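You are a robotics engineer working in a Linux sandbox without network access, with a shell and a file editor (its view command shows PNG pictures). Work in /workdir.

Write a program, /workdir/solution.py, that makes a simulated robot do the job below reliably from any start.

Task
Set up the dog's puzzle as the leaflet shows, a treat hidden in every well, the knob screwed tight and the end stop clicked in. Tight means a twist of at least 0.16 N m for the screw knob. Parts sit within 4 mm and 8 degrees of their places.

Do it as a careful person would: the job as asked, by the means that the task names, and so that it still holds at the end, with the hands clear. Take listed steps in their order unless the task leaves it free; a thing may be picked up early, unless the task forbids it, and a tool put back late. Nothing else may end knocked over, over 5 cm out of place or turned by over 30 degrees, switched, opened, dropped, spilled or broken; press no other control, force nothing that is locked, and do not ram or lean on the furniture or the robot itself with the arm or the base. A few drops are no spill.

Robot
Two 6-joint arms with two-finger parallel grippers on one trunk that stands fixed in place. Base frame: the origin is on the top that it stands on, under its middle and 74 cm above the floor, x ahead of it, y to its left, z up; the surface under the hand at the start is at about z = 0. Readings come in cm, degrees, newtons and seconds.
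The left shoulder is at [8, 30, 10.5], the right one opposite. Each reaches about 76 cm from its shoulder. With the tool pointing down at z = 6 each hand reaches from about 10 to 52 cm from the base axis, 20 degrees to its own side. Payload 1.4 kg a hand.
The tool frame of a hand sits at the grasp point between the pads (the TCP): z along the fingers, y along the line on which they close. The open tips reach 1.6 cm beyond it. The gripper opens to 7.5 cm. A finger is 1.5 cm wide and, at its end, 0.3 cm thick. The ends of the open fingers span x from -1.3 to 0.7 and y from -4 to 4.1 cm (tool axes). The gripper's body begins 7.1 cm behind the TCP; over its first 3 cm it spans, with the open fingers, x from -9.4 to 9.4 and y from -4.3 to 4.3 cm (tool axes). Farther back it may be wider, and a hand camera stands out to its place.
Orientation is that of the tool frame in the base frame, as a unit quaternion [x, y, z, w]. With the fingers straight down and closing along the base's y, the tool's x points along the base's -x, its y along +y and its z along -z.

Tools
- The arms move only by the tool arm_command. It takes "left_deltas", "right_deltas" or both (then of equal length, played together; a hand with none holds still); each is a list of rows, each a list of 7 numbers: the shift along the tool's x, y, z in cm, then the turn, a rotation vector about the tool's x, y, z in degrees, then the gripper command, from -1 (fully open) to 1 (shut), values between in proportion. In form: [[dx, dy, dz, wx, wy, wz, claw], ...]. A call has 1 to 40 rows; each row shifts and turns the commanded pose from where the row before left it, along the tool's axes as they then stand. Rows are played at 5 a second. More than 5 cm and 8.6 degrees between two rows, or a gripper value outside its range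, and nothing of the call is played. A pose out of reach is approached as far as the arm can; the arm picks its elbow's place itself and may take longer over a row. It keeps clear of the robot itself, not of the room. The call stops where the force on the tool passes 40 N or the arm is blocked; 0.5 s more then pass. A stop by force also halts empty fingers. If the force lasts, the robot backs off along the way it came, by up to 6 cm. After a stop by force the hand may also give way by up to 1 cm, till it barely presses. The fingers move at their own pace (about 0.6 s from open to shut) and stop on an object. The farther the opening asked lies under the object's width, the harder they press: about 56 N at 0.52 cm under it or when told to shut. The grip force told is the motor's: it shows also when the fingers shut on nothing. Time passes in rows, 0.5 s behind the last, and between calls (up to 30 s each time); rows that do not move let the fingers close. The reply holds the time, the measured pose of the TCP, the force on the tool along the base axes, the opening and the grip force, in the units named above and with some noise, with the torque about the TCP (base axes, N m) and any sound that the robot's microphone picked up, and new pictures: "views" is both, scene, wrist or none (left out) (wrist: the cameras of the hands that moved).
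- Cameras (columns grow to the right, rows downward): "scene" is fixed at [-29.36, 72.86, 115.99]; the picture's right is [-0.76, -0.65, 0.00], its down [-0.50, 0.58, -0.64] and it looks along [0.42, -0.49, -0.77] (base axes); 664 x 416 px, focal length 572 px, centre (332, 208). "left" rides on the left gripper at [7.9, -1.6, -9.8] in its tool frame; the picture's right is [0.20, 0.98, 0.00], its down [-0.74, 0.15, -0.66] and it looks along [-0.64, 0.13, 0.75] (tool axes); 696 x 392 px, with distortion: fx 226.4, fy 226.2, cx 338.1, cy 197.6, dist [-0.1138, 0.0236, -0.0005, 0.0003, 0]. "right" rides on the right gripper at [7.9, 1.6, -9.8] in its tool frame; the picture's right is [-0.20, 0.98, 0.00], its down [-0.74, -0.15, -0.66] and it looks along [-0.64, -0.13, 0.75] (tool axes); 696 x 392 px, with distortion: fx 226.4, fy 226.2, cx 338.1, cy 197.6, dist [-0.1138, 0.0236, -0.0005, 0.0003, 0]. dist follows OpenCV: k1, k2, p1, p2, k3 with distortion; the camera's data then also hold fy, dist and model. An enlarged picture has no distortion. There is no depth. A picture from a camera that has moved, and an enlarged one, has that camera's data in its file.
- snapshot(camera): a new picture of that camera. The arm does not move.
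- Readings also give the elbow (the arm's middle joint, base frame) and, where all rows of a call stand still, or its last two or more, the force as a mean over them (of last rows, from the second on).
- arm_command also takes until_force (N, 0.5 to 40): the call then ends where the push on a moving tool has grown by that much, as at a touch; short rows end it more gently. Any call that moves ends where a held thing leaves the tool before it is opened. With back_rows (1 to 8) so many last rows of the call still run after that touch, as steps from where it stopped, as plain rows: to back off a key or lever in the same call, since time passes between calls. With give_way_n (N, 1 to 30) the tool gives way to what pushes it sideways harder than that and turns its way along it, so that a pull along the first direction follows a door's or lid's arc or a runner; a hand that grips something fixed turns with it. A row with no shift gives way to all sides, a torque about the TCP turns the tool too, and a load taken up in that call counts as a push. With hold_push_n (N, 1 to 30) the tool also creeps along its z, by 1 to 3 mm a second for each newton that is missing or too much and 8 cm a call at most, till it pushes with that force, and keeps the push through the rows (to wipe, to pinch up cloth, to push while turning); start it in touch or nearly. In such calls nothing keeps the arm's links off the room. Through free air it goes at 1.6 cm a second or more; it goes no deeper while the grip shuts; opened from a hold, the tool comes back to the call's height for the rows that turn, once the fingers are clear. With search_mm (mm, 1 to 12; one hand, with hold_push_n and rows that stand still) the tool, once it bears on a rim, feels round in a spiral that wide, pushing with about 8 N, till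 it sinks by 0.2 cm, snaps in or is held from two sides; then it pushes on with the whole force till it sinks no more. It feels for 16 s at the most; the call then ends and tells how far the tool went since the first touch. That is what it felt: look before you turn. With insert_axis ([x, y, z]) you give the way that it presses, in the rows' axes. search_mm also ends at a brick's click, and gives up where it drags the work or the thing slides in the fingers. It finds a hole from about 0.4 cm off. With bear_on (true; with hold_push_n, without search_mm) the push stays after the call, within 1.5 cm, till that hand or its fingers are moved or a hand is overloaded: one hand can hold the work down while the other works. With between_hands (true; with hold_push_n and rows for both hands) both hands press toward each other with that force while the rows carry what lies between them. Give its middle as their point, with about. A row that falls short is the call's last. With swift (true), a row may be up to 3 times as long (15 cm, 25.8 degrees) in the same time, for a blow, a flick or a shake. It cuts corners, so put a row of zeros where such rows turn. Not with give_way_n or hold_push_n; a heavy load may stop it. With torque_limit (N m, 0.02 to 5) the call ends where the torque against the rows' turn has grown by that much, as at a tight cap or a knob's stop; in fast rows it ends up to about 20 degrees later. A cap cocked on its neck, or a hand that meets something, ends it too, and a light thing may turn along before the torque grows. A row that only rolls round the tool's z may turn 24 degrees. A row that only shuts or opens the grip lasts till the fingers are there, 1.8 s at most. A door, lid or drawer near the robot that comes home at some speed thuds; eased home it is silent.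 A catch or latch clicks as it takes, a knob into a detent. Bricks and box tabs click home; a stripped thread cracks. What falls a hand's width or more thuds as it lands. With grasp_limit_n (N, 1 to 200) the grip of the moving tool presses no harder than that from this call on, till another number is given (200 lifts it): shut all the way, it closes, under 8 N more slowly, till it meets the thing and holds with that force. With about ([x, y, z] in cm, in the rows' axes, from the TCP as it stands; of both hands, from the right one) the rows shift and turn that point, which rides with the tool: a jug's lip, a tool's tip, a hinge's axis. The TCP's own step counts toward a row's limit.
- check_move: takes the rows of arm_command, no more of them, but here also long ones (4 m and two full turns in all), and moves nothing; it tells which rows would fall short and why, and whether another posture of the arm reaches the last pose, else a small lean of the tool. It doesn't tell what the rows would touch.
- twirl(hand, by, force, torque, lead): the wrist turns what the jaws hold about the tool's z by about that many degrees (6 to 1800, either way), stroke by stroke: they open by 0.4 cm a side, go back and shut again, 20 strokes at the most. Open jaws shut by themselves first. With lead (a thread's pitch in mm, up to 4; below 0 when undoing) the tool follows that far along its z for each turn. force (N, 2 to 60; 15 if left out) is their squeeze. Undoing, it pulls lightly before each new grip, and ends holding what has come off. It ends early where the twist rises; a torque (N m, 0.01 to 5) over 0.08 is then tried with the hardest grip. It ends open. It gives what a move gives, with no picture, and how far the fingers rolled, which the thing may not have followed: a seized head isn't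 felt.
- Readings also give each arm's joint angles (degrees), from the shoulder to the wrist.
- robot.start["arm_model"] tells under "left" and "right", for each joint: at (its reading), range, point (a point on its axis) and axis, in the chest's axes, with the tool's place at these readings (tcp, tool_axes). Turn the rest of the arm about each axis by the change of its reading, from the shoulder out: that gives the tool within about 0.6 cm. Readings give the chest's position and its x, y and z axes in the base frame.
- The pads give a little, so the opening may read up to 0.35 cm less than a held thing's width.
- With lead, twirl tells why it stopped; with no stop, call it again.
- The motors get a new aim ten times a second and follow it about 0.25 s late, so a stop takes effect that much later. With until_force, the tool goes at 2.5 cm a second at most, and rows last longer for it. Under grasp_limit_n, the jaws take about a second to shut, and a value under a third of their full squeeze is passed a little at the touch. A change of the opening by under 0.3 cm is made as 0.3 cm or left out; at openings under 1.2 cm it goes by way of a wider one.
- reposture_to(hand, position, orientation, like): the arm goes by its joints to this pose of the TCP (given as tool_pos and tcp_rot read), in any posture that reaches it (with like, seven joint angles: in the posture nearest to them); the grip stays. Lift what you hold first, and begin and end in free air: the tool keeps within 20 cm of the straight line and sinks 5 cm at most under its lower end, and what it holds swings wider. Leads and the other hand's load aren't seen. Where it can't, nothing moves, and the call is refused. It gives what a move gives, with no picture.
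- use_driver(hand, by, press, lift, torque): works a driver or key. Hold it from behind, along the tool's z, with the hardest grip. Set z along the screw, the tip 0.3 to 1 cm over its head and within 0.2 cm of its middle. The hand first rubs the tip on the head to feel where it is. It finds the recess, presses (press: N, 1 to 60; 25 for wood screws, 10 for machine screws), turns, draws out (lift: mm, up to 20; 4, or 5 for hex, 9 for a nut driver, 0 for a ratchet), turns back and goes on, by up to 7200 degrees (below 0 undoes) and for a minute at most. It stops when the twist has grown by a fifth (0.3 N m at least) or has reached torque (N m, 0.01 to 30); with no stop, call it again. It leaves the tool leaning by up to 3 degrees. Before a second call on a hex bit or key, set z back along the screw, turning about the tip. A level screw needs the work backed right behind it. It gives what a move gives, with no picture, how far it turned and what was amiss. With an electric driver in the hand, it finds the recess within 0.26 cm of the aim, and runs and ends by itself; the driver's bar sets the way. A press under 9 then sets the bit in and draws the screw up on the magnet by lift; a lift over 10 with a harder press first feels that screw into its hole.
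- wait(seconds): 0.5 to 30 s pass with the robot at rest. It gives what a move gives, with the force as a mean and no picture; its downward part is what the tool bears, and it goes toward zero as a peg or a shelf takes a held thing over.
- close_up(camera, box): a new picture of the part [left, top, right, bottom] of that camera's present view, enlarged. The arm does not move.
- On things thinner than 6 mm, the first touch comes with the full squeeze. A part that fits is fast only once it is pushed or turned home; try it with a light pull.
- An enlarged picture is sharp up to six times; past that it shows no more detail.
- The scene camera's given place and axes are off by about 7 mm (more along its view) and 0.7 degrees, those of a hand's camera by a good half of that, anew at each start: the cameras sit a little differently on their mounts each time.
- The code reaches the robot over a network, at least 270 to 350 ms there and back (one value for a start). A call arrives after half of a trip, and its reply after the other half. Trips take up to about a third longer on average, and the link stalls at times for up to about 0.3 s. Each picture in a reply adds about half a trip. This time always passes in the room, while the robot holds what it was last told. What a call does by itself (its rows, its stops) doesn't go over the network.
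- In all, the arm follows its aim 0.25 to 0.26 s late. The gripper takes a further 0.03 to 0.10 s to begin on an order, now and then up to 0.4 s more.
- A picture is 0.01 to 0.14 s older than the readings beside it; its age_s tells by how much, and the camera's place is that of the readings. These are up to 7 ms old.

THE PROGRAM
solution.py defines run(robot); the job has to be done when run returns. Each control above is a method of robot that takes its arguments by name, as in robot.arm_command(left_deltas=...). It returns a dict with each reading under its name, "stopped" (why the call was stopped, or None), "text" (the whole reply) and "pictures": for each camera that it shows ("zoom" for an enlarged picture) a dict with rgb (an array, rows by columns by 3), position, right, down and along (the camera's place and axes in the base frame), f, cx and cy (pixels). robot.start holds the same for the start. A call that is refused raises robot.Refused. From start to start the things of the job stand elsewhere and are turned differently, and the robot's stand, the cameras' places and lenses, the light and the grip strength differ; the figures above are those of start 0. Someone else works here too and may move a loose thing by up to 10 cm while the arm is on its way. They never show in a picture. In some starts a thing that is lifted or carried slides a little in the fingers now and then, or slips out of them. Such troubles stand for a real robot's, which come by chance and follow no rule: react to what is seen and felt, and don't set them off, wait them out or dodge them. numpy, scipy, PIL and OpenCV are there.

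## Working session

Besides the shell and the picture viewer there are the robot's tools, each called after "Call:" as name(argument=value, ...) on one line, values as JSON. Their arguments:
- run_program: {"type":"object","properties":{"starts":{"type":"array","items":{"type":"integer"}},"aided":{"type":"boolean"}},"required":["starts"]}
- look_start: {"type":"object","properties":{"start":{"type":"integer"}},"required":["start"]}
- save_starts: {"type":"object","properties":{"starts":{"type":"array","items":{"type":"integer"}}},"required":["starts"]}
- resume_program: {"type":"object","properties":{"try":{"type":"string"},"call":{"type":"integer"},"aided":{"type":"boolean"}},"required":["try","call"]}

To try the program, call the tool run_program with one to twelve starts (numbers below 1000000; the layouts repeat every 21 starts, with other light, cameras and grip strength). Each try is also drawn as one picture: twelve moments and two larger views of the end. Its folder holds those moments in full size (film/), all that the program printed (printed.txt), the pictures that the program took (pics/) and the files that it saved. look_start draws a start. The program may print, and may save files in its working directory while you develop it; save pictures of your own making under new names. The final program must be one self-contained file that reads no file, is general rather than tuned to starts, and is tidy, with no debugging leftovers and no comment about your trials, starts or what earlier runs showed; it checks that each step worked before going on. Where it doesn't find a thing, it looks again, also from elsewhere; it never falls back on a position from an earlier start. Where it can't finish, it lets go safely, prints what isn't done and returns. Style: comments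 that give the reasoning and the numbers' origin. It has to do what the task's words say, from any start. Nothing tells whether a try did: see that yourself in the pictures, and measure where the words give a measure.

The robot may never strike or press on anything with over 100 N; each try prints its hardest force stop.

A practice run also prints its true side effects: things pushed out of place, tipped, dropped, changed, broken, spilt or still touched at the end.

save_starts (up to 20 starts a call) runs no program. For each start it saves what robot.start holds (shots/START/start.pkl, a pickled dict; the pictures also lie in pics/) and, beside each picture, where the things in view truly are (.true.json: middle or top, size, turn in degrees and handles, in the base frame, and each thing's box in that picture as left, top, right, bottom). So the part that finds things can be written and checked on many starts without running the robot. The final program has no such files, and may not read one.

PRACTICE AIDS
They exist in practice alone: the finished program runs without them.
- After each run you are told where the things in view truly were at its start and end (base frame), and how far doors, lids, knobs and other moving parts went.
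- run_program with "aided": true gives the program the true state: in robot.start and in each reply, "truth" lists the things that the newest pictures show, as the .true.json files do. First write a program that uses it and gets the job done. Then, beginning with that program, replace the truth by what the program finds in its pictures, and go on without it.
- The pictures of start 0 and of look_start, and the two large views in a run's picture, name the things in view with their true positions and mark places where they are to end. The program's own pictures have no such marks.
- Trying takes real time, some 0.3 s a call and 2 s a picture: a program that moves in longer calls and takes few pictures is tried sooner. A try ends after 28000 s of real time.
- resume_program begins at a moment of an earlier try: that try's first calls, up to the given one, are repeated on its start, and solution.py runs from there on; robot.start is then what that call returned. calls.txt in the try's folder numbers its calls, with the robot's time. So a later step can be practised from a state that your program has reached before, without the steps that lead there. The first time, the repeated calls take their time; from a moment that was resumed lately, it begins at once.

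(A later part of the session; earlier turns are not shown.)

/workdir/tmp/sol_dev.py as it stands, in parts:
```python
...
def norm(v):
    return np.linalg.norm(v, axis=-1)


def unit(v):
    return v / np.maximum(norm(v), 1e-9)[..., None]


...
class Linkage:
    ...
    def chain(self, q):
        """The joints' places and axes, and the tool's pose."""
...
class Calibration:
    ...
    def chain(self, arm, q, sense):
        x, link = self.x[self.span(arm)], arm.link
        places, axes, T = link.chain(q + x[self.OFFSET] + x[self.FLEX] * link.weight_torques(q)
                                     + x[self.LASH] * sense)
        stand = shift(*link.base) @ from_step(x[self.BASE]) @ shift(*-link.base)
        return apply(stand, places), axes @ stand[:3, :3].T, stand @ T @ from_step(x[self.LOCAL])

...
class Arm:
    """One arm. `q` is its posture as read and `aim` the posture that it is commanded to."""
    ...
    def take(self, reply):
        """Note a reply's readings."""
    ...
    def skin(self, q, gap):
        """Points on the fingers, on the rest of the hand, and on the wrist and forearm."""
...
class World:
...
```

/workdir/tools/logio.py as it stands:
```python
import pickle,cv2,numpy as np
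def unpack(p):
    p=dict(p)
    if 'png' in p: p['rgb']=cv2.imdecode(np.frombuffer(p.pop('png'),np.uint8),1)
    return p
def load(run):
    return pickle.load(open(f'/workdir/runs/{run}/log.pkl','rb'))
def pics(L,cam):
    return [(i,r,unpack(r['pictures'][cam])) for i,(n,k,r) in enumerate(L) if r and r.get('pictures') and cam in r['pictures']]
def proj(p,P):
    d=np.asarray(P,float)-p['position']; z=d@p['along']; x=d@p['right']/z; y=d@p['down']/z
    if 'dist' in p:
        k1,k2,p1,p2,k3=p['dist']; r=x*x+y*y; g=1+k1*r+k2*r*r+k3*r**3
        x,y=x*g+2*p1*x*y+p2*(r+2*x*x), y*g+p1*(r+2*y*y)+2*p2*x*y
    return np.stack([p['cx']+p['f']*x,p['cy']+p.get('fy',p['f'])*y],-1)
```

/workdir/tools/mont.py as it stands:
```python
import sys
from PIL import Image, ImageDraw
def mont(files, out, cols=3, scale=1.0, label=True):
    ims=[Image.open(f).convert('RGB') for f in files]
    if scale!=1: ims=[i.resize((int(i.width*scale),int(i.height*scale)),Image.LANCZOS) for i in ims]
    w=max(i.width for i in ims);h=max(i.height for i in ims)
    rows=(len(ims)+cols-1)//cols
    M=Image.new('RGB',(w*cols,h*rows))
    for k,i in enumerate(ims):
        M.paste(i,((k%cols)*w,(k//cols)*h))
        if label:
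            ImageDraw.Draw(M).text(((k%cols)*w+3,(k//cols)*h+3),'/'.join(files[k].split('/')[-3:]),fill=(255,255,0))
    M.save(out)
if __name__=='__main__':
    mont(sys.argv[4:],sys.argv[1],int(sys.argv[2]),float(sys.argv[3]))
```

```bash
cd /workdir && sed -n 1,300p runs/013_start3/dbg.txt | grep -E "GOAL|plan|loose|SEAT|SETBACK|grip \(0|release|map|board" | grep -v see_board | cut -c1-170; python3 tools/mont.py tmp/a.png 3 0.7 runs/013_start0/dbg/059.jpg runs/013_start0/dbg/060.jpg runs/013_start0/dbg/061.jpg runs/013_start0/dbg/001.jpg
```

```text
[18 62]   search_board True [ 27.22 -15.18 -85.4 ]
[35 142] board [ 27.81 -15.02 -90.61]
[35 142]    loose blue slide [45.1  0.3  0. ] 96 q0.92 d29 lean 0 
[35 142]    loose disc [22.6 19.8  0. ] -36 q0.93 d23 lean 0 
[35 142]    loose end stop [ 45.7 -25.9   0. ] 0 q0.92 d34 lean 0 
[35 142]    loose end stop [ 52.2 -42.2   0. ] 0 q0.62 d62 lean 0 
[35 142]    loose green stopper [ 45.5 -56.2   0. ] 0 q0.96 d30 lean 0 
[35 142]    loose locking peg [ 41.4 -30.8   0. ] 0 q0.80 d36 lean 0 
[35 142]    loose orange slide [54.9 18.3  0. ] 0 q0.71 d38 lean 0 
[35 142]    loose red stopper [ 43.4 -37.3   0. ] 0 q0.96 d31 lean 0 
[35 142]    loose screw knob [ 3.3 -0.4 -0. ] 0 q0.58 d30 lean 0 
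[35 142]    loose screw knob [  6.4 -38.3   0. ] 12 q0.60 d24 lean 0 
[35 142]    loose screw knob [21.7 54.5  0. ] 0 q0.67 d26 lean 0 
[35 142]    loose screw knob [26.8 54.5  0. ] 0 q0.60 d28 lean 0 
[35 142]    loose screw knob [10.8 -9.3  0. ] 24 q0.93 d27 lean 0 
[35 142]    loose spacer ring [ 43.4 -19.5   2. ] 0 q0.74 d37 lean 0 
[35 142]    loose treat [ 26.3 -45.6   0.4] 0 q0.83 d23 lean 0 
[35 142]    loose treat [ 21.  -55.4   0.4] 168 q0.77 d22 lean 0 
[35 142]    loose treat [ 21.  -50.4   0.4] 0 q0.76 d21 lean 0 
[35 142]    loose treat [ 21.  -45.5   0.4] 0 q0.79 d21 lean 0 
[35 142]    loose treat [ 21.  -40.5   0.4] 0 q0.80 d22 lean 0 
[35 142]    loose treat [ 26.6 -55.5   0.4] 0 q0.67 d25 lean 0 
[35 142]    loose treat [ 26.6 -50.5   0.4] 0 q0.66 d24 lean 0 
[35 142]    loose treat [53.3 17.9  0. ] 36 q0.63 d79 lean 0 
[35 142]    loose treat [ 26.3 -40.6   0.4] 12 q0.80 d21 lean 0 
[35 142]    loose yellow stopper [  7.1 -50.7   0. ] 0 q0.88 d21 lean 0 
[35 142] map #1
[35 142] GOAL treat in well 1
[35 142]   plan treat [ 26.3 -45.6   0.4] right cost 1.4 lean 0 None
[38 147]   plan treat [ 26.2 -45.6   0.4] right cost 0.9 lean 0 None
[41 155]     grip (0, 4) gap 1.86 force 7.8
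[49 170]     release at [-9.86  4.8   1.75] [-3. -4.  0.]
[54 175]     SEAT treat in well 1 73/86 [0.08 0.08 0.13 0.05 0.18 0.82] filled 0.53136235 disc 0.39 of 48
[54 175] GOAL treat in well 2
[54 175]   plan treat [ 20.7 -45.6   0.4] right cost 1.4 lean 0 None
[57 182]   plan treat [ 20.8 -45.6   0.4] right cost 1.0 lean 0 None
[61 191]     grip (0, 4) gap 1.86 force 5.7
[69 208]     release at [-13.87  -2.4    1.8 ] [0. 1. 1.]
[74 212]     SEAT treat in well 2 84/100 [0.18 0.22 0.15 0.38 0.62 2.23] filled 0.4796784 disc 0.40 of 47
[74 212] GOAL treat in well 3
[74 212]   plan treat [ 26.3 -40.6   0.4] right cost 1.3 lean 0 None
[77 220]   plan treat [ 26.2 -40.7   0.4] right cost 0.9 lean 0 None
[80 229]     grip (0, 4) gap 1.86 force 6.7
[151 335]     release at [-5.89 -2.78  1.97] [-0. -1.  3.]
[156 339]     SEAT treat in well 3 78/102 [0.07 0.54 0.11 1.08 0.16 1.19] filled 0.37826234 disc 0.35 of 51
[159 345]     SEAT treat in well 3 61/67 [0.15 0.53 0.24 0.41 0.59 2.11] filled 0.3826538 disc 0.36 of 48
[159 345]   plan treat [ 20.8 -40.6   0.4] right cost 1.3 lean 0 None
[162 352]   plan treat [ 20.9 -40.7   0.4] right cost 0.8 lean 0 None
[165 360]     grip (0, 4) gap 1.86 force 6.5
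[225 449]     release at [-5.74 -2.77  2.68] [0. 2. 8.]
[230 453]     SEAT treat in well 3 81/127 [0.38 0.41 0.29 1.44 1.62 2.87] filled 0.42403385 disc 0.41 of 51
[230 453] GOAL treat in well 4
[230 453]   plan treat [ 26.2 -50.5   0.4] right cost 1.5 lean 0 None
[233 461]   plan treat [ 26.1 -50.5   0.4] right cost 1.1 lean 0 None
[236 468]     grip (0, 4) gap 1.86 force 5.6
[243 482]     release at [ 3.96 -4.7   1.67] [1. 0. 2.]
[248 486]     SEAT treat in well 4 81/100 [0.06 0.16 0.03 0.09 1.57 0.23] filled 0.32865965 disc 0.25 of 49
[248 486] GOAL treat in well 5
[248 486]   plan treat [ 20.7 -50.5   0.4] right cost 1.8 lean 0 None
[251 494]   plan treat [ 20.7 -50.4   0.4] right cost 1.4 lean 0 None
[255 503]     grip (0, 4) gap 1.86 force 6.3
[262 517]     release at [ 9.53 -4.82  1.71] [-0.  0.  0.]
[267 521]     SEAT treat in well 5 71/96 [0.15 0.11 0.13 1.5  1.02 0.97] filled 0.34166738 disc 0.26 of 48
[267 521] GOAL treat in well 6
[267 521]   plan treat [ 20.9 -55.4   0.4] right cost 1.3 lean 0 None
[270 529]   plan treat [ 20.7 -55.3   0.4] right cost 0.9 lean 0 None
[273 536]     grip (0, 4) gap 1.86 force 5.9
[283 554]     release at [2.95 5.36 1.78] [0. 0. 1.]
[288 558]     SEAT treat in well 6 81/99 [0.12 0.01 0.03 0.3  1.75 0.55] filled 0.53843135 disc 0.38 of 49
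[288 558] GOAL treat in well 7
[288 558]   plan treat [ 26.2 -55.5   0.4] right cost 1.5 lean 0 None
[291 566]   plan treat [ 26.1 -55.4   0.4] right cost 1.1 lean 0 None
```

View /workdir/tmp/a.png

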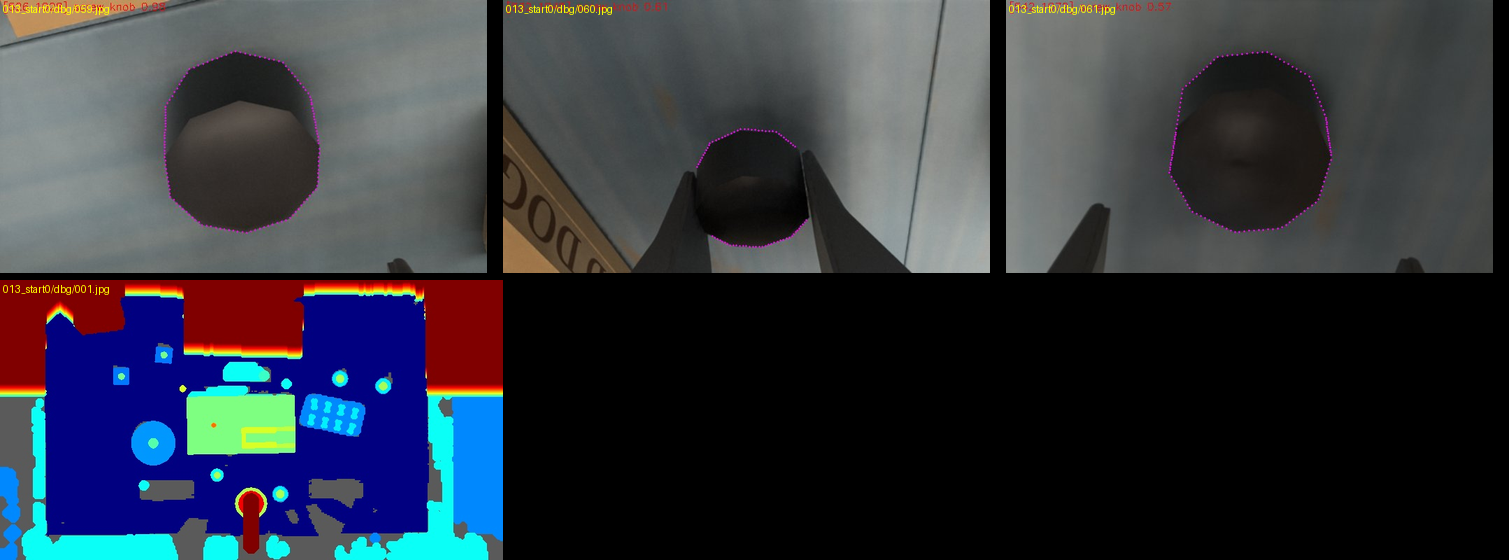

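```bash
cd /workdir && awk '/GOAL treat in well 3/,/GOAL treat in well 4/' runs/013_start3/dbg.txt | grep -v "align\|update" | head -60 | cut -c1-170; python3 tools/mont.py tmp/a.png 3 0.7 runs/013_start3/dbg/008.jpg runs/013_start3/dbg/009.jpg runs/013_start3/dbg/010.jpg runs/013_start3/dbg/011.jpg runs/013_start3/dbg/012.jpg runs/013_start3/dbg/013.jpg
```

```text
[74 212] GOAL treat in well 3
[74 212]   plan treat [ 26.3 -40.6   0.4] right cost 1.3 lean 0 None
[77 220]     measure #8 treat 135/144 step [-0.05  0.01 -0.15  0.04 -0.06 -3.69] z 0.25 vs truth (array([-0.9 ,  0.04, -0.18]), 0.3, 0)
[77 220]     blend [-0.06  0.01 -0.03  0.   -0.   -0.01] surprise 0.7
[77 220]   plan treat [ 26.2 -40.7   0.4] right cost 0.9 lean 0 None
[80 229]     grip (0, 4) gap 1.86 force 6.7
[84 236]     measure #9 treat 76/93 step [ 0.02  0.02  0.05  0.08  0.79 -0.47] z 5.70 vs truth (array([-0.6 , -0.06, -0.02]), -1.1, 0)
[84 236]     blend [ 0.04  0.02  0.02  0.02  0.13 -0.46] surprise 1.0
[88 244]     sink to 2.40 got 3.35 off [-0.07 -0.1 ] F [ 1.  1. 10.] gap 1.86
[93 251]     sink to 2.40 got 3.01 off [-0.36 -0.21] F [-1.  0.  6.] gap 1.86
[98 258]     sink to 2.40 got 3.31 off [-0.15 -0.14] F [-0.  0.  8.] gap 1.86
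[102 264]     sink to 2.40 got 3.30 off [-0.15 -0.22] F [0. 1. 8.] gap 1.86
[106 270]     sink to 2.40 got 3.30 off [-0.11 -0.12] F [0. 1. 8.] gap 1.86
[106 270]     RIM treat 3.3 missed 5 [ 0.1  -0.06] [ 0.17 -0.31] [ 0.1 -0.1] [ 0.19 -0.1 ] [ 0.08 -0.07] out [ 0.08 -0.07]
[109 272]     measure #10 treat 82/92 step [ 0.32 -0.08 -0.35 -0.41 -2.14  0.72] z 5.10 vs truth (array([-0.55,  0.34, -0.43]), 0.1, 0)
[109 272]     blend [ 0.13 -0.04 -0.05 -0.06 -0.42  0.74] surprise 11.8
[112 278]     sink to 2.40 got 3.22 off [-0.14 -0.15] F [1. 1. 8.] gap 1.86
[115 283]     sink to 2.40 got 3.12 off [-0.19 -0.26] F [1. 2. 7.] gap 1.86
[120 290]     sink to 2.40 got 3.33 off [ 0.01 -0.05] F [0. 1. 9.] gap 1.86
[125 297]     sink to 2.40 got 3.16 off [-0.17 -0.1 ] F [2. 1. 3.] gap 1.86
[129 303]     sink to 2.40 got 3.08 off [-0.23 -0.14] F [-1.  0.  5.] gap 1.86
[129 303]     RIM treat 3.3 missed 10 [ 0.11 -0.09] [ 0.22 -0.15] [0.01 0.05] [-0.02 -0.21] [ 0.03 -0.22] out [ 0.03 -0.22]
[132 305]     measure #11 treat 77/92 step [ 0.19 -0.03 -0.3  -0.21 -1.83 -0.49] z 5.26 vs truth (array([-0.55,  0.29, -0.46]), -0.9, 0)
[132 305]     blend [ 0.04 -0.   -0.07 -0.02 -0.33 -0.46] surprise 6.5
[137 314]     sink to 2.40 got 3.20 off [-0.14 -0.14] F [1. 1. 8.] gap 1.86
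[140 318]     sink to 2.40 got 3.38 off [ 0.05 -0.04] F [ 0. -2.  8.] gap 1.86
[145 326]     sink to 2.40 got 3.13 off [ 0.07 -0.14] F [-0.  0.  8.] gap 1.86
[150 333]     sink to 2.40 got 2.89 off [-0.28 -0.06] F [0. 1. 5.] gap 1.86
[150 333]     RIM treat 3.3 missed 13 [-0.02 -0.21] [ 0.03 -0.22] [ 0.02 -0.14] [-0.08  0.05] [0.22 0.23] IN [-0.09 -0.32]
[151 335]     sink to 1.70 got 1.97 off [-0.26  0.04] F [-0. -1.  3.] gap 1.86
[151 335]     release at [-5.89 -2.78  1.97] [-0. -1.  3.]
[153 338]     grip (2.3600000000000003,) gap 2.2 force 0.0
[156 339]     see_board None
[156 339]     measure #12 treat 78/102 step [-0.16 -0.53 -0.29  1.64  0.4   1.25] z 0.96 vs truth (array([-0.63,  0.1 , -0.27]), -1.4, 0)
[156 339]     blend [-0.07 -0.54 -0.11  1.08  0.16  1.19] surprise 15.6
[156 339]     SEAT treat in well 3 78/102 [0.07 0.54 0.11 1.08 0.16 1.19] filled 0.37826234 disc 0.35 of 51
[156 339]     shows_seated False
[156 339]   viewpoint [25.52 -9.24] right
[159 345]     see_board None
[159 345]     measure #13 treat 61/67 step [-0.16 -0.52 -0.26 -0.72  1.02  2.25] z 0.99 vs truth (array([-0.59,  0.1 , -0.23]), -0.4, 0)
[159 345]     blend [-0.15 -0.53 -0.24 -0.41  0.59  2.11] surprise 17.0
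[159 345]     SEAT treat in well 3 61/67 [0.15 0.53 0.24 0.41 0.59 2.11] filled 0.3826538 disc 0.36 of 48
[159 345]     shows_seated False
[159 345]   plan treat [ 20.8 -40.6   0.4] right cost 1.3 lean 0 None
[162 352]     measure #14 treat 139/149 step [ 0.01 -0.03 -0.15 -0.02 -0.06 -1.69] z 0.25 vs truth (array([-0.87,  0.03, -0.17]), 0.3, 0)
[162 352]     blend [-0.06  0.01 -0.03 -0.   -0.   -0.  ] surprise 0.7
[162 352]   plan treat [ 20.9 -40.7   0.4] right cost 0.8 lean 0 None
[165 360]     grip (0, 4) gap 1.86 force 6.5
[169 368]     measure #15 treat 73/88 step [ 0.03  0.    0.01 -0.18  0.13 -0.22] z 5.60 vs truth (array([-0.68, -0.03, -0.12]), -0.0, 0)
[169 368]     blend [ 0.03  0.    0.01 -0.01  0.01 -0.22] surprise 0.2
[174 376]     sink to 2.40 got 2.95 off [-0.23 -0.17] F [1. 1. 5.] gap 1.86
[179 384]     sink to 2.40 got 3.28 off [-0.01  0.04] F [2. 2. 8.] gap 1.86
[184 391]     sink to 2.40 got 3.22 off [0.01 0.03] F [-0.  2.  7.] gap 1.86
[189 398]     sink to 2.40 got 3.14 off [-0.06  0.01] F [1. 1. 8.] gap 1.86
[193 404]     sink to 2.40 got 3.18 off [-0.06 -0.01] F [0. 2. 7.] gap 1.86
[193 404]     RIM treat 3.3 missed 5 [ 0.17 -0.23] [-0.04 -0.01] [0.01 0.05] [ 0.03 -0.14] [ 0.13 -0.02] out [ 0.13 -0.02]
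[196 406]     measure #16 treat 72/88 step [-0.06  0.02  0.08 -0.22  0.93  0.14] z 5.57 vs truth (array([-0.74, -0.06, -0.06]), -0.5, 0)
[196 406]     blend [-0.01  0.01  0.01 -0.01  0.17  0.14] surprise 1.0
[201 414]     sink to 2.40 got 3.38 off [-0.08 -0.08] F [1. 1. 8.] gap 1.86
[205 420]     sink to 2.40 got 3.34 off [-0.01 -0.18] F [0. 2. 8.] gap 1.86
```

View /workdir/tmp/a.png

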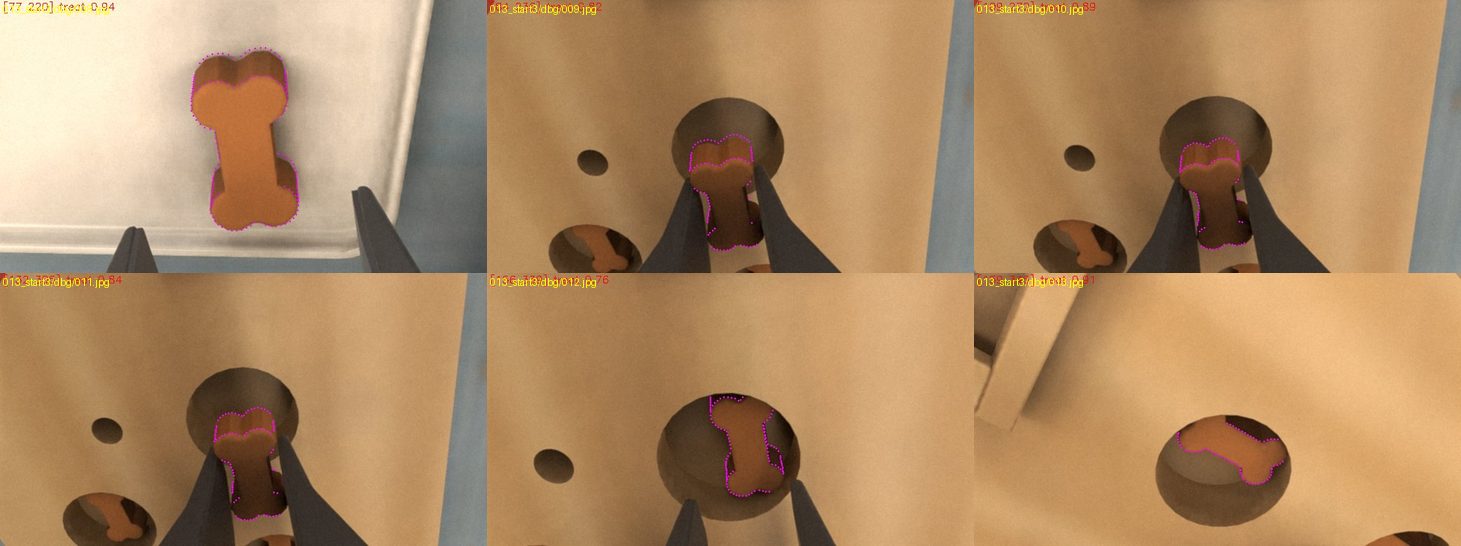

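```bash
cd /workdir && sed -n 268,345p runs/013_start5/dbg.txt | grep -v "update\|blend\|see_board" | cut -c1-170; echo -----; grep -n "pusher\|SETBACK\|^\S* \S* board\|FOLLOW" runs/013_start4/dbg.txt | head -20 | cut -c1-170
```

```text
[237 529]     sink to 2.40 got 2.39 off [ 0.   -0.01] F [ 1. -1.  1.] gap 1.84
[237 529]     RIM treat 3.3 missed 0 IN [-0.01 -0.  ]
[238 531]     sink to 1.70 got 1.75 off [ 0.05 -0.02] F [-0. -1.  2.] gap 1.84
[238 531]     release at [9.28 5.15 1.75] [-0. -1.  2.]
[240 533]     grip (2.34,) gap 2.21 force 0.0
[243 535]     measure #28 treat 82/87 step [ 0.11  0.05 -0.14 -0.09 -0.03 -0.23] z 1.11 vs truth (array([ 0.19,  0.08, -0.11]), 1.3, 0)
[243 535]     SEAT treat in well 7 82/87 [0.13 0.05 0.1  0.07 0.01 0.23] filled 0.48596492 disc 0.33 of 50
[243 535]     shows_seated True
[243 535] GOAL treat in well 8
[243 535]   plan treat [ 22.  -32.7   0.4] right cost 5.9 lean 0 [ 7.5 -8.5]
[247 549]     measure #29 treat 143/146 step [ 0.04 -0.02 -0.14  0.02  0.01 -2.13] z 0.26 vs truth (array([ 0.65,  0.13, -0.17]), 0.9, 0)
[247 549]   plan treat [ 22.  -32.6   0.4] right cost 5.4 lean 0 [ 7.5 -8.5]
[248 553]     align [-0.06 -0.08 -0.06]
[250 557]     grip (0, 4) gap 0.0 force 20.9
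[250 557] SETBACK it isn't between the fingers
[250 557]   recover right 0.0 None
[252 560]     grip (3.5,) gap 3.49 force 0.0
[253 562]   viewpoint [ 21.99 -32.57] right
[255 565]   plan treat [ 22.  -32.6   0.4] right cost 5.9 lean 0 [ 7.5 -8.5]
[258 570]     measure #30 treat 137/146 step [ 0.03 -0.02 -0.1   0.04  0.01 -2.58] z 0.30 vs truth (array([ 0.61,  0.12, -0.12]), 0.4, 0)
[258 570]   plan treat [ 22.  -32.6   0.4] right cost 5.5 lean 0 [ 7.5 -8.5]
[259 574]     align [-0.05 -0.    0.23]
[261 578]     grip (0, 4) gap 0.0 force 31.9
[261 578] SETBACK it isn't between the fingers
[261 578]   recover right 0.0 None
[263 581]     grip (3.5,) gap 3.49 force 0.1
[264 583]   viewpoint [ 21.97 -32.58] right
[266 586]   plan treat [ 22.  -32.6   0.4] right cost 5.9 lean 0 [ 7.5 -8.5]
[269 591]     measure #31 treat 141/147 step [ 0.05 -0.01 -0.12  0.02 -0.03 -2.12] z 0.28 vs truth (array([ 0.64,  0.12, -0.15]), 0.9, 0)
[269 591]   plan treat [ 22.  -32.6   0.4] right cost 5.5 lean 0 [ 7.5 -8.5]
[270 594]     align [-0.03  0.   -0.12]
[272 598]     grip (0, 4) gap 0.0 force 32.3
[272 598] SETBACK it isn't between the fingers
[272 598]   recover right 0.0 None
[274 601]     grip (3.5,) gap 3.49 force 0.0
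[275 603]   viewpoint [ 21.99 -32.58] right
[277 606]   plan treat [ 22.  -32.5   0.4] right cost 5.9 lean 0 [ 7.5 -8.5]
[280 611]     measure #32 treat 142/147 step [ 0.03 -0.02 -0.11 -0.03  0.01 -2.48] z 0.29 vs truth (array([ 0.63,  0.09, -0.14]), 0.5, 0)
[280 611]   plan treat [ 22.  -32.6   0.4] right cost 5.5 lean 0 [ 7.5 -8.5]
[281 615]     align [0.1  0.03 0.1 ]
[283 620]     grip (0, 4) gap 0.0 force 32.3
[283 620] SETBACK it isn't between the fingers
[283 620]   recover right 0.0 None
[285 622]     grip (3.5,) gap 3.49 force 0.1
[286 624]   viewpoint [ 21.98 -32.61] right
[288 628]   plan treat [ 22.  -32.5   0.4] right cost 5.9 lean 0 [ 7.5 -8.5]
[291 633]     measure #33 treat 135/147 step [ 0.04 -0.02 -0.11  0.06  0.03 -2.56] z 0.29 vs truth (array([ 0.64,  0.16, -0.13]), 0.4, 0)
[291 633]   plan treat [ 22.  -32.5   0.4] right cost 5.5 lean 0 [ 7.5 -8.5]
[293 638]     align [-0.09 -0.02  0.13]
[295 642]     grip (0, 4) gap 0.0 force 32.7
[295 642] SETBACK it isn't between the fingers
[295 642]   recover right 0.0 None
[297 645]     grip (3.5,) gap 3.49 force 0.0
[298 646]   viewpoint [ 22.   -32.54] right
[300 649]   plan treat [ 22.  -32.6   0.4] right cost 5.9 lean 0 [ 7.5 -8.5]
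[303 654]     measure #34 treat 138/147 step [ 0.04 -0.01 -0.11  0.11 -0.03 -1.97] z 0.29 vs truth (array([ 0.66,  0.17, -0.13]), 1.0, 0)
[303 654]   plan treat [ 22.  -32.5   0.4] right cost 5.5 lean 0 [ 7.5 -8.5]
[304 658]     align [0.01 0.03 0.05]
-----
28:[35 141] board [ 21.3  -20.3  -88.88]
409:[373 703]   pusher ('right', np.float64(-108.0), np.float64(14.999999999999972))
412:[377 717]     FOLLOW {'rest': 3, 'free': False} tool [ 5.17 -4.9   6.47] [-2. -5.  1.] 
454:[420 804]   pusher None
455:[420 804] SETBACK no hand can push it
458:[423 808]   pusher None
459:[423 808] SETBACK no hand can push it
462:[426 812]   pusher None
463:[426 812] SETBACK no hand can push it
466:[429 816]   pusher None
467:[429 816] SETBACK no hand can push it
470:[432 820]   pusher None
471:[432 820] SETBACK no hand can push it
474:[435 824]   pusher None
475:[435 824] SETBACK no hand can push it
478:[438 828]   pusher None
479:[438 828] SETBACK no hand can push it
482:[441 832]   pusher None
483:[441 832] SETBACK no hand can push it
486:[444 836]   pusher None
```

```bash
cd /workdir && cat tools/replay.py; cat tmp/t_plan.py | head -40; cat tmp/t4.py tmp/t5.py
```

```text
from dev import *
import types
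def views_of(run,upto=None):
    """calibrated views of a run's log"""
    L=load(run); fix=lambda r:dict(r,pictures={k:unpack(p) for k,p in (r.get('pictures') or {}).items()})
    st=fix(L[0][2]); W=World(); R=types.SimpleNamespace(start=st); arms={n:Arm(R,n,W.calibration) for n in('left','right')}
    for n,a in arms.items(): a.find_fingers(a.view(st['pictures'][n]))
    truth=[]; V=[]; scenes=[]
    for n,k,r in L[:upto]:
        if n=='note': continue
        r=fix(r)
        for t in r.get('truth') or []:
            if 'centre' in t and not any(t['name']==u['name'] and norm(np.subtract(t['centre'],u['centre']))<.3 for u in truth): truth.append(t)
        if n=='start': continue
        for name,a in arms.items():
            if name+'_deltas' in k: a.take(r)
            if name in r['pictures']: V.append(a.view(r['pictures'][name]))
        if 'scene' in r['pictures']: scenes.append(View(r['pictures']['scene']))
    b=[t for t in truth if 'board' in t['name']]
    if b: W.calibration.reset_board(*b[0]['centre'][:2],b[0]['yaw'],.05)
    else: any(W.search_board(v,2) for v in scenes+V)
    for v in sorted(V,key=lambda v:-v.sees(apply(W.board,W.FEATURES.point)).sum()): W.see_board(v.arm.locate(v))
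    for v in V: v.arm.locate(v)
    return W,arms,V,scenes,truth
def measures(run):
    """(number, part, view, note) for each traced measure()"""
    L=load(run); out=[]; pic=None; n=1
    for name,k,r in L:
        if r and r.get('pictures'): pic=list(r['pictures'].values())[-1]; truth=r.get('truth')
        if name=='note' and k['tag']=='measure':
            v=View(unpack(pic),k['white']); v.pose=k['pose']; v.mount=k['mount']; v.gap=k['vgap']
            v.blocked=[apply(inv(v.mount),p) for p in fingers(v.gap)+hand_body(v.gap)]
            if k.get('sunk'): v.sunk=partial(World.sunk,types.SimpleNamespace(board=k['board']),v)
            n+=1; out.append((k.get('n',n),PARTS[k['part']],v,dict(k,truth=truth)))
    return out
def overlay(v,part,T,gap,k=2,pad=25,reach=5):
    e=part_edges(v,part,T,gap); uv,nrm=edge_pixels(v,e,T); off,good=find_edges(v,e,uv,nrm,reach)
    im=cv2.resize(np.clip(v.rgb*1.15,0,255).astype(np.uint8),None,fx=k,fy=k,interpolation=cv2.INTER_CUBIC)
    for u,n_,o,g in zip(uv,nrm,off,good):
        a=((u+.5)*k).astype(int); b=((u+n_*o*1+.5)*k).astype(int)
        cv2.circle(im,tuple(map(int,a)),1,(255,0,255) if g else (255,0,0),-1)
        if g: cv2.circle(im,tuple(map(int,b)),1,(0,255,0),-1)
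    lo=np.clip(uv.min(0)-pad,0,v.size).astype(int)*k; hi=np.clip(uv.max(0)+pad,0,v.size).astype(int)*k
    return im[lo[1]:hi[1],lo[0]:hi[0]]
import sys,time,json,types; sys.path.insert(0,'/workdir/tools')
from dev import *
def world_of(st):
    D=pickle.load(open(f'/workdir/shots/{st}/start.pkl','rb')); W=World()
    tr=[]
    for c in('scene','left','right'):
        for t in json.load(open(f'/workdir/shots/{st}/pics/000_{c}.true.json'))['things']:
            if 'centre' in t and not any(t['name']==u['name'] and t['centre']==u['centre'] for u in tr): tr.append(t)
    b=[t for t in tr if 'board' in t['name']][0]
    W.calibration.reset_board(*b['centre'][:2],b['yaw'],.1)
    R=types.SimpleNamespace(start=D); arms=[Arm(R,n,W.calibration) for n in('left','right')]
    for t in tr:
        for p in PARTS:
            if p.name in t['name']: W.loose.append(Thing(p,pose(rz(t['yaw']),[*t['centre'][:2],t['foot_top_z'][0]])))
    W.note_table(View(D['pictures']['scene']))
    for a in arms: W.note_table(a.view(D['pictures'][a.name]))
    return W,arms,tr
if __name__=='__main__':
  for st in map(int,sys.argv[1:]):
    W,arms,tr=world_of(st); W.bare[:]|=COARSE.points[...,0]<58; P=Planner(W,arms); out=[]; t0=time.time()
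    for g in GOALS:
        ts=[t for t in W.loose if t.part is g.part]
        pc=P.goal_costs(g)
        if not ts: out.append(f'{g.name[:6]}:?{pc.min():.0f}'); continue
        t=min(ts,key=lambda t:(P.pick_costs(t)+pc).min()) 
        p=P.plan(t,pc)
        out.append(f"{g.name[:6]}:{p.arm.name[0]}{lean_of(p.grasp@pose(ry(180))):.0f}/{p.cost:.0f}"+('' if p.halfway is None else f'R{p.halfway[:2,3]}'))
        W.loose.remove(t); W.placed.append(Thing(g.part,g.pose))
    print(st,W.calibration.x[:3],'%.0fs'%(time.time()-t0),' '.join(out),flush=True)
import sys,time; sys.path[:0]=['/workdir/tools','/workdir/tmp']
from replay import *
ims=[]; want=list(map(int,sys.argv[2:]))
def vs(part,P,truth):
    c=[t for t in truth or [] if part.name in t['name'] and 'centre' in t]
    if not c: return None
    m=apply(P,[0,0,part.height/2]); t=min(c,key=lambda t:norm(m-t['centre']))
    return (m-t['centre']).round(2), round(float(wrap(yaw_of(P)-t['yaw'],part.period)),1) if part.period else 0
for n,part,v,k in measures(sys.argv[1]):
    if n in want or not want:
        t=time.time(); f=measure(v,part,k['P'],k['prior'],k['gap'])
        print(n,part.name,'%d/%d'%(f.count,f.expected),to_step(inv(k['P'])@v.pose@f.T).round(2),'z%.2f'%(v.pose@f.T)[2,3],vs(part,v.pose@f.T,k['truth']),'%.1fs'%(time.time()-t))
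        if want: ims.append(label(overlay(v,part,f.T,k['gap']),str(n)))
if ims: sheet([cv2.resize(i,None,fx=.7,fy=.7,interpolation=cv2.INTER_AREA) for i in ims],3)
import sys; sys.path[:0]=['/workdir/tools']
from dev import *
run,name,a,b=sys.argv[1],sys.argv[2],int(sys.argv[3]),int(sys.argv[4])
L=[x for x in load(run) if x[0]!='note']
B=None
for i,(n,k,r) in enumerate(L[:b+1]):
    for t in r.get('truth') or []:
        if 'board' in t['name'] and 'centre' in t: B=pose(rz(t['yaw']),[*t['centre'][:2],0]); bt=t
    if i>=a:
        c=[t for t in r.get('truth') or [] if name in t['name'] and 'centre' in t]
        if i==a: print(bt, c[:1])
        arm='left' if 'left_deltas' in k else 'right' if 'right_deltas' in k else None
        print(i,n,[(apply(inv(B),t['centre']).round(2),round(wrap(t['yaw']-bt['yaw'],180),1),t['tilt']) for t in c][:1], r.get(str(arm)+'_contact_force'))
```

```bash
cd /workdir && cat > tmp/t6.py <<'EOF'
import sys; sys.path[:0]=['/workdir/tools']
from dev import *
run,a,b=sys.argv[1],int(sys.argv[2]),int(sys.argv[3])
L=[x for x in load(run) if x[0]!='note']
for i,(n,k,r) in enumerate(L[:b+1]):
    if i>=a:
        arm='left' if 'left_deltas' in k else 'right' if 'right_deltas' in k else None
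        if arm: print(i,n,len(k[arm+'_deltas']),'pos',r[arm+'_tool_pos'],'F',r[arm+'_contact_force'],'gap',r[arm+'_finger_gap'],r[arm+'_grasp_force'],'j',r[arm+'_joint angles'],r['stopped'])
        else: print(i,n)
EOF
python3 tmp/t6.py 013_start5 246 262; python3 tmp/t6.py 013_start5 302 308; sed -n 345,352p runs/013_start5/dbg.txt | cut -c1-150; python3 tools/mont.py tmp/a.png 2 0.8 runs/013_start5/dbg/029.jpg runs/013_start5/dbg/034.jpg runs/013_start5/dbg/035.jpg runs/013_start5/dbg/001.jpg
```

```text
246 snapshot
247 close_up
248 arm_command 3 pos [21.18, -32.48, 3.8] F [0.5, -0.6, 1.4] gap 3.55 0.1 j [-6.2, -9.3, 0.0, 134.1, 59.1, 89.7, -11.8] None
249 arm_command 3 pos [21.18, -32.48, 3.8] F [0.3, -1.0, 2.0] gap 3.55 0.0 j [-6.2, -9.3, 0.0, 134.1, 59.1, 89.7, -11.8] None
250 arm_command 2 pos [21.12, -32.34, 3.64] F [0.2, -0.4, 1.1] gap 0.0 20.9 j [-5.8, -8.8, 0.0, 134.2, 58.9, 89.7, -11.5] None
251 arm_command 2 pos [20.93, -32.29, 3.71] F [-0.9, 0.4, -0.6] gap 0.0 21.0 j [-5.7, -8.8, 0.0, 134.2, 59.4, 89.7, -11.5] None
252 arm_command 2 pos [20.93, -32.3, 3.71] F [0.5, -0.3, -1.4] gap 3.49 0.0 j [-5.7, -8.8, 0.0, 134.2, 59.4, 89.8, -11.5] None
253 arm_command 4 pos [21.19, -32.25, 8.04] F [0.2, 0.2, -2.0] gap 3.49 0.2 j [-5.4, -11.6, 0.0, 126.1, 69.9, 89.8, -11.2] None
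254 arm_command 10 pos [19.98, -34.03, 12.14] F [-0.4, -0.2, -2.2] gap 3.49 0.1 j [-2.7, -19.6, 0.0, 122.0, 80.8, 90.2, -49.1] None
255 snapshot
256 arm_command 12 pos [21.03, -32.45, 6.1] F [0.3, 1.0, 1.3] gap 3.49 0.0 j [-5.3, -11.2, 0.0, 130.2, 65.1, 90.1, -13.2] None
257 snapshot
258 close_up
259 arm_command 3 pos [21.17, -32.49, 4.1] F [0.1, 1.1, 1.9] gap 3.49 0.1 j [-5.9, -9.4, 0.0, 133.6, 59.8, 90.1, -11.4] None
260 arm_command 4 pos [21.18, -32.41, 4.02] F [-0.4, -1.0, 2.9] gap 3.49 0.0 j [-5.7, -9.3, 0.0, 133.6, 59.7, 90.2, -11.0] None
261 arm_command 2 pos [21.09, -32.42, 3.88] F [1.0, 0.0, 0.4] gap 0.0 31.9 j [-5.9, -9.1, 0.0, 133.9, 59.4, 90.1, -10.8] None
262 arm_command 2 pos [20.86, -32.38, 3.94] F [0.8, -0.5, -0.4] gap 0.0 31.5 j [-5.7, -9.2, 0.0, 133.9, 60.0, 90.2, -10.8] None
302 snapshot
303 close_up
304 arm_command 3 pos [21.27, -32.42, 3.91] F [0.3, 0.7, 1.4] gap 3.49 0.1 j [-5.7, -9.4, 0.0, 133.9, 59.2, 90.1, -11.5] None
305 arm_command 4 pos [21.35, -32.46, 3.41] F [-0.4, -0.5, 0.9] gap 3.49 0.0 j [-5.8, -8.7, 0.0, 134.6, 57.8, 90.1, -11.5] None
306 arm_command 2 pos [21.28, -32.46, 3.31] F [0.6, 1.8, 1.3] gap 1.83 6.6 j [-5.8, -8.4, 0.0, 134.6, 57.8, 90.1, -11.4] None
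307 arm_command 3 pos [21.49, -32.46, 5.47] F [-0.2, 0.1, -2.8] gap 1.83 6.4 j [-5.8, -10.4, 0.0, 130.9, 62.9, 90.1, -11.2] None
308 arm_command 27 pos [7.78, -9.74, 4.63] F [-1.1, 0.7, 1.9] gap 1.83 6.5 j [71.8, -7.9, 0.0, 130.7, 60.6, 88.8, 76.7] None
[304 658]     align [0.01 0.03 0.05]
[306 662]     grip (0, 4) gap 1.83 force 6.6
[309 670]     see_board None
[309 670]     measure #35 treat 93/115 step [ 0.15 -0.06 -0.26  0.04 -1.76  0.61] z 1.30 vs truth (array([ 0.74, -0.11, -0.42]), 0.2, 0)
[309 670]     blend [ 0.03 -0.03 -0.05 -0.05 -0.32  0.59] surprise 5.5
[310 672]     align [-0.05 -0.17  0.03]
[311 674]     sink to -0.20 got -0.17 off [ 0.   -0.02] F [-1. -0.  3.] gap 1.83
[311 674]     release at [-22.18  15.18  -0.17] [-1. -0.  3.]
```

View /workdir/tmp/a.png

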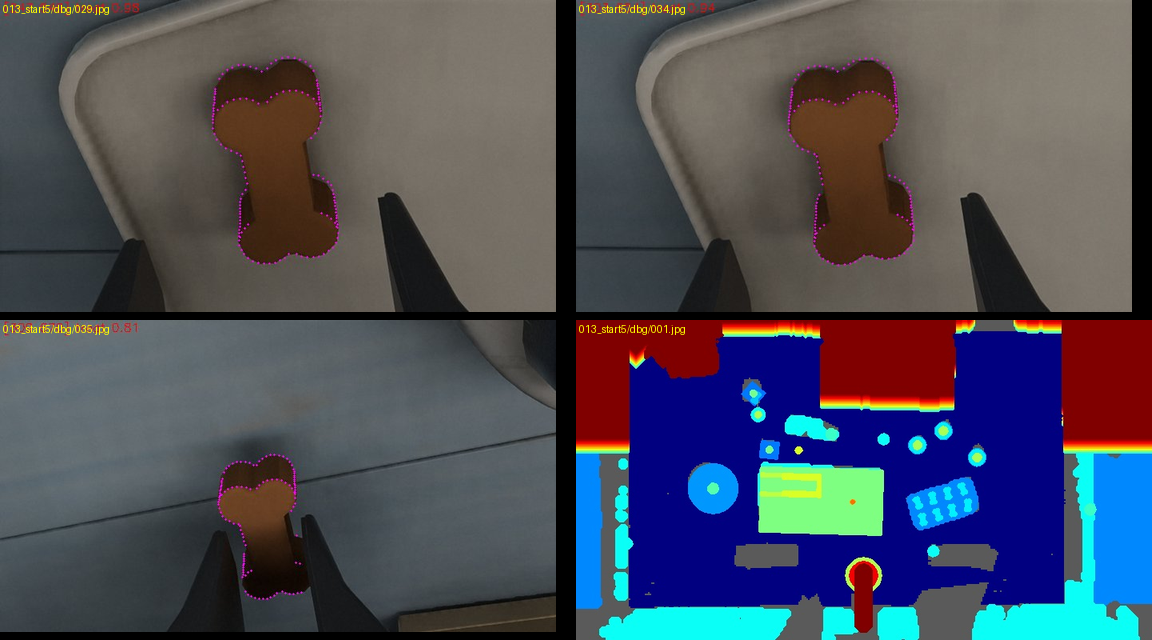

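```bash
cd /workdir && cat > tmp/t7.py <<'EOF'
import sys; sys.path[:0]=['/workdir/tools']
from dev import *
import types
np.set_printoptions(precision=2,suppress=True,linewidth=200)
L=[x for x in load('013_start5') if x[0]!='note']
for i in (248,249,260,305):
    n,k,r=L[i]; print(i,np.array(k['right_deltas'])); 
print(L[249][2]['text'])
fix=lambda r:dict(r,pictures={k:unpack(p) for k,p in (r.get('pictures') or {}).items()})
st=fix(L[0][2]); W=World(); R=types.SimpleNamespace(start=st); a=Arm(R,'right',W.calibration)
print(a.link.base,a.link.low,a.link.high)
for i in (249,305):
    a.take(L[i][2]); tips,body,links=a.skin(a.q,3.5); P=np.vstack([tips,body]); d=norm(P[:,:2]-a.link.base[:2]); print(a.q,d.min(),P[d.argmin()])
    pl=a.link.chain(a.q)[0]; print(pl)
    u=unit(pl[2]-pl[1]); 
    for nm,Q in (('hand',P),('links',links)):
        t=np.clip((Q-pl[1])@u,0,norm(pl[2]-pl[1])); dd=norm(Q-pl[1]-t[:,None]*u); print(nm,dd.min(),Q[dd.argmin()])
EOF
python3 tmp/t7.py
```

```text
248 [[-0.12  0.14  1.02 -0.01 -0.09  1.42  0.04]
 [-0.18  0.11  1.03  0.3  -0.25  0.85  0.04]
 [ 0.    0.    0.    0.    0.    0.    0.04]]
249 [[-0.03  0.    0.67  0.05 -0.01  0.02  0.04]
 [-0.06  0.02  0.64  0.26 -0.08  0.06  0.04]
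 [ 0.    0.    0.    0.    0.    0.    0.04]]
260 [[-0.01 -0.02  0.43  0.03  0.03 -0.03  0.04]
 [-0.04 -0.    0.53  0.06 -0.09  0.22  0.04]
 [-0.04 -0.    0.53  0.06 -0.09  0.22  0.04]
 [ 0.    0.    0.    0.    0.    0.    0.04]]
305 [[-0.02  0.    0.45 -0.01  0.   -0.03  0.04]
 [-0.02 -0.01  0.46 -0.02 -0.    0.13  0.04]
 [-0.02 -0.01  0.46 -0.02 -0.    0.13  0.04]
 [ 0.    0.    0.    0.    0.    0.    0.04]]
time: 554.1
left_tool_pos: [5.85, 53.86, 14.67]
left_tcp_rot: [-0.706, 0.708, 0.0, 0.0]
left_contact_force: [0.8, -1.5, -1.8]
left_torque: [0.06, 0.03, -0.03]
left_finger_gap: 2.35
left_grasp_force: 0.0
left_joint angles: [-90.2, 2.4, 0.0, 97.2, 80.4, 90.0, -0.5]
left_elbow: [6.01, 33.1, 36.9]
right_tool_pos: [21.18, -32.48, 3.8]
right_tcp_rot: [-0.049, 0.998, 0.008, -0.034]
right_contact_force: [0.3, -1.0, 2.0]
right_torque: [-0.01, 0.04, 0.03]
right_finger_gap: 3.55
right_grasp_force: 0.0
right_joint angles: [-6.2, -9.3, 0.0, 134.1, 59.1, 89.7, -11.8]
right_elbow: [3.77, -29.78, 36.61]
right hand out of reach, approached as far as the arm can: row 1 (row 1: the arm would meet the robot's body; short by 0.7 cm and 0.0 degrees)
right joints allow a turn about the tool's z of: [0.0, -110.0]
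chest position: [-0.01, -0.0, 10.51]
chest axes: [[1.0, 0.0, 0.0], [0.0, 1.0, 0.0], [0.0, 0.0, 1.0]]
[  5.99 -30.    10.51] [-148.  -88.    2.  -88.  -88. -118.] [173. 118. 175.  88.  88. 118.]
[ -6.23  -9.1  134.02  59.07  -0.29 -11.86] 6.378135698190801 [ 12.28 -31.05  14.29]
[[  5.99 -30.    10.51]
 [  7.98 -30.22  10.51]
 [  3.83 -29.76  36.58]
 [ 27.21 -32.32  27.48]
 [ 26.7  -32.26  20.09]
 [ 26.7  -32.26  20.09]]
hand 4.9242414815931514 [ 12.28 -31.05  14.29]
links 0.2940484393413017 [  4.08 -29.8   33.12]
[ -5.77  -8.66 134.55  57.81   0.1  -11.5 ] 6.473956509618321 [ 12.38 -31.02  13.86]
[[  5.99 -30.    10.51]
 [  7.98 -30.2   10.51]
 [  4.02 -29.8   36.61]
 [ 27.27 -32.15  27.11]
 [ 26.8  -32.1   19.72]
 [ 26.8  -32.1   19.72]]
hand 4.930677291307705 [ 12.38 -31.02  13.86]
links 0.30370721585591964 [  4.24 -29.82  33.15]
```

```bash
cd /workdir && grep -h "out of reach" runs/01*/dbg.txt | sed 's/.*SAID {[^}]*}//' | sed 's/row [0-9]*//g; s/[0-9.]* cm/X/g; s/[0-9.]* degrees/D/g' | cut -c1-150 | sort | uniq -c | sort -rn | head; cat > tmp/t8.py <<'EOF'
import sys,glob,re; sys.path[:0]=['/workdir/tools']
from dev import *
import types
np.set_printoptions(precision=1,suppress=True,linewidth=200)
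for run in sys.argv[1:]:
    L=[x for x in load(run) if x[0]!='note']
    fix=lambda r:dict(r,pictures={k:unpack(p) for k,p in (r.get('pictures') or {}).items()})
    st=fix(L[0][2]); W=World(); R=types.SimpleNamespace(start=st); A={n:Arm(R,n,W.calibration) for n in ('left','right')}
    ok=[]
    for i,(n,k,r) in enumerate(L):
        for name,a in A.items():
            if name+'_deltas' in k:
                r=dict(r,pictures={}); a.take(r); tips,body,links=a.skin(a.q,a.gap); P=np.vstack([tips,body]); d=norm(P[:,:2]-a.link.base[:2])
                m=[l for l in r['text'].split('\n') if 'out of reach' in l]
                if m: print(run,i,len(k[name+'_deltas']),a.q,'%.2f'%d.min(),P[d.argmin()],m[0][52:190])
                elif d.min()<7.5: ok.append((round(d.min(),2),round(P[d.argmin()][2],1),round(a.q[5])))
    print(run,'ok',[tuple(map(float,o)) for o in sorted(set(ok))[:8]])
EOF
python3 tmp/t8.py 013_start{0,1,3,4,5,6} | cut -c1-260
```

```text
013_start0 ok []
013_start1 ok []
013_start3 ok [(6.16, 23.8, -4.0)]
013_start4 ok [(6.42, 12.3, 67.0), (6.44, 12.5, 67.0), (6.46, 16.3, 66.0), (6.47, 12.4, 67.0), (6.48, 13.2, 68.0), (6.48, 14.5, 68.0), (6.52, 16.5, 67.0), (6.53, 14.4, 67.0)]
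013_start5 249 3 [ -6.2  -9.1 134.   59.1  -0.3 -11.9] 6.38 [ 12.3 -31.1  14.3] m can: row 1 (row 1: the arm would meet the robot's body; short by 0.7 cm and 0.0 degrees)
013_start5 260 4 [ -5.7  -9.3 133.6  59.7   0.1 -11.1] 6.37 [ 12.3 -30.9  14.5] m can: row 1 (row 1: the arm would meet the robot's body; short by 0.4 cm and 0.0 degrees)
013_start5 271 3 [ -5.9  -8.9 134.4  58.4   0.1 -11.5] 6.40 [ 12.3 -31.   14.1] m can: row 1 (row 1: the arm would meet the robot's body; short by 0.5 cm and 0.0 degrees)
013_start5 282 4 [ -5.7  -8.4 134.2  58.4   0.3 -10.7] 6.47 [ 12.4 -30.8  14. ] m can: row 2 (row 2: the arm would meet the robot's body; short by 0.5 cm and 0.0 degrees)
013_start5 294 4 [ -5.9  -9.7 134.1  59.1   0.2 -11. ] 6.29 [ 12.2 -30.9  14.4] m can: row 1 (row 1: the arm would meet the robot's body; short by 0.5 cm and 0.0 degrees)
013_start5 305 4 [ -5.8  -8.7 134.6  57.8   0.1 -11.5] 6.47 [ 12.4 -31.   13.9] m can: row 2 (row 2: the arm would meet the robot's body; short by 0.4 cm and 0.0 degrees)
013_start5 ok [(6.19, 14.5, -11.0), (6.21, 14.6, -11.0), (6.24, 16.5, -13.0), (6.26, 14.3, -11.0), (6.27, 14.2, -11.0), (6.27, 16.4, -13.0), (6.29, 14.4, -11.0), (6.29, 16.4, -14.0)]
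013_start6 ok []
```

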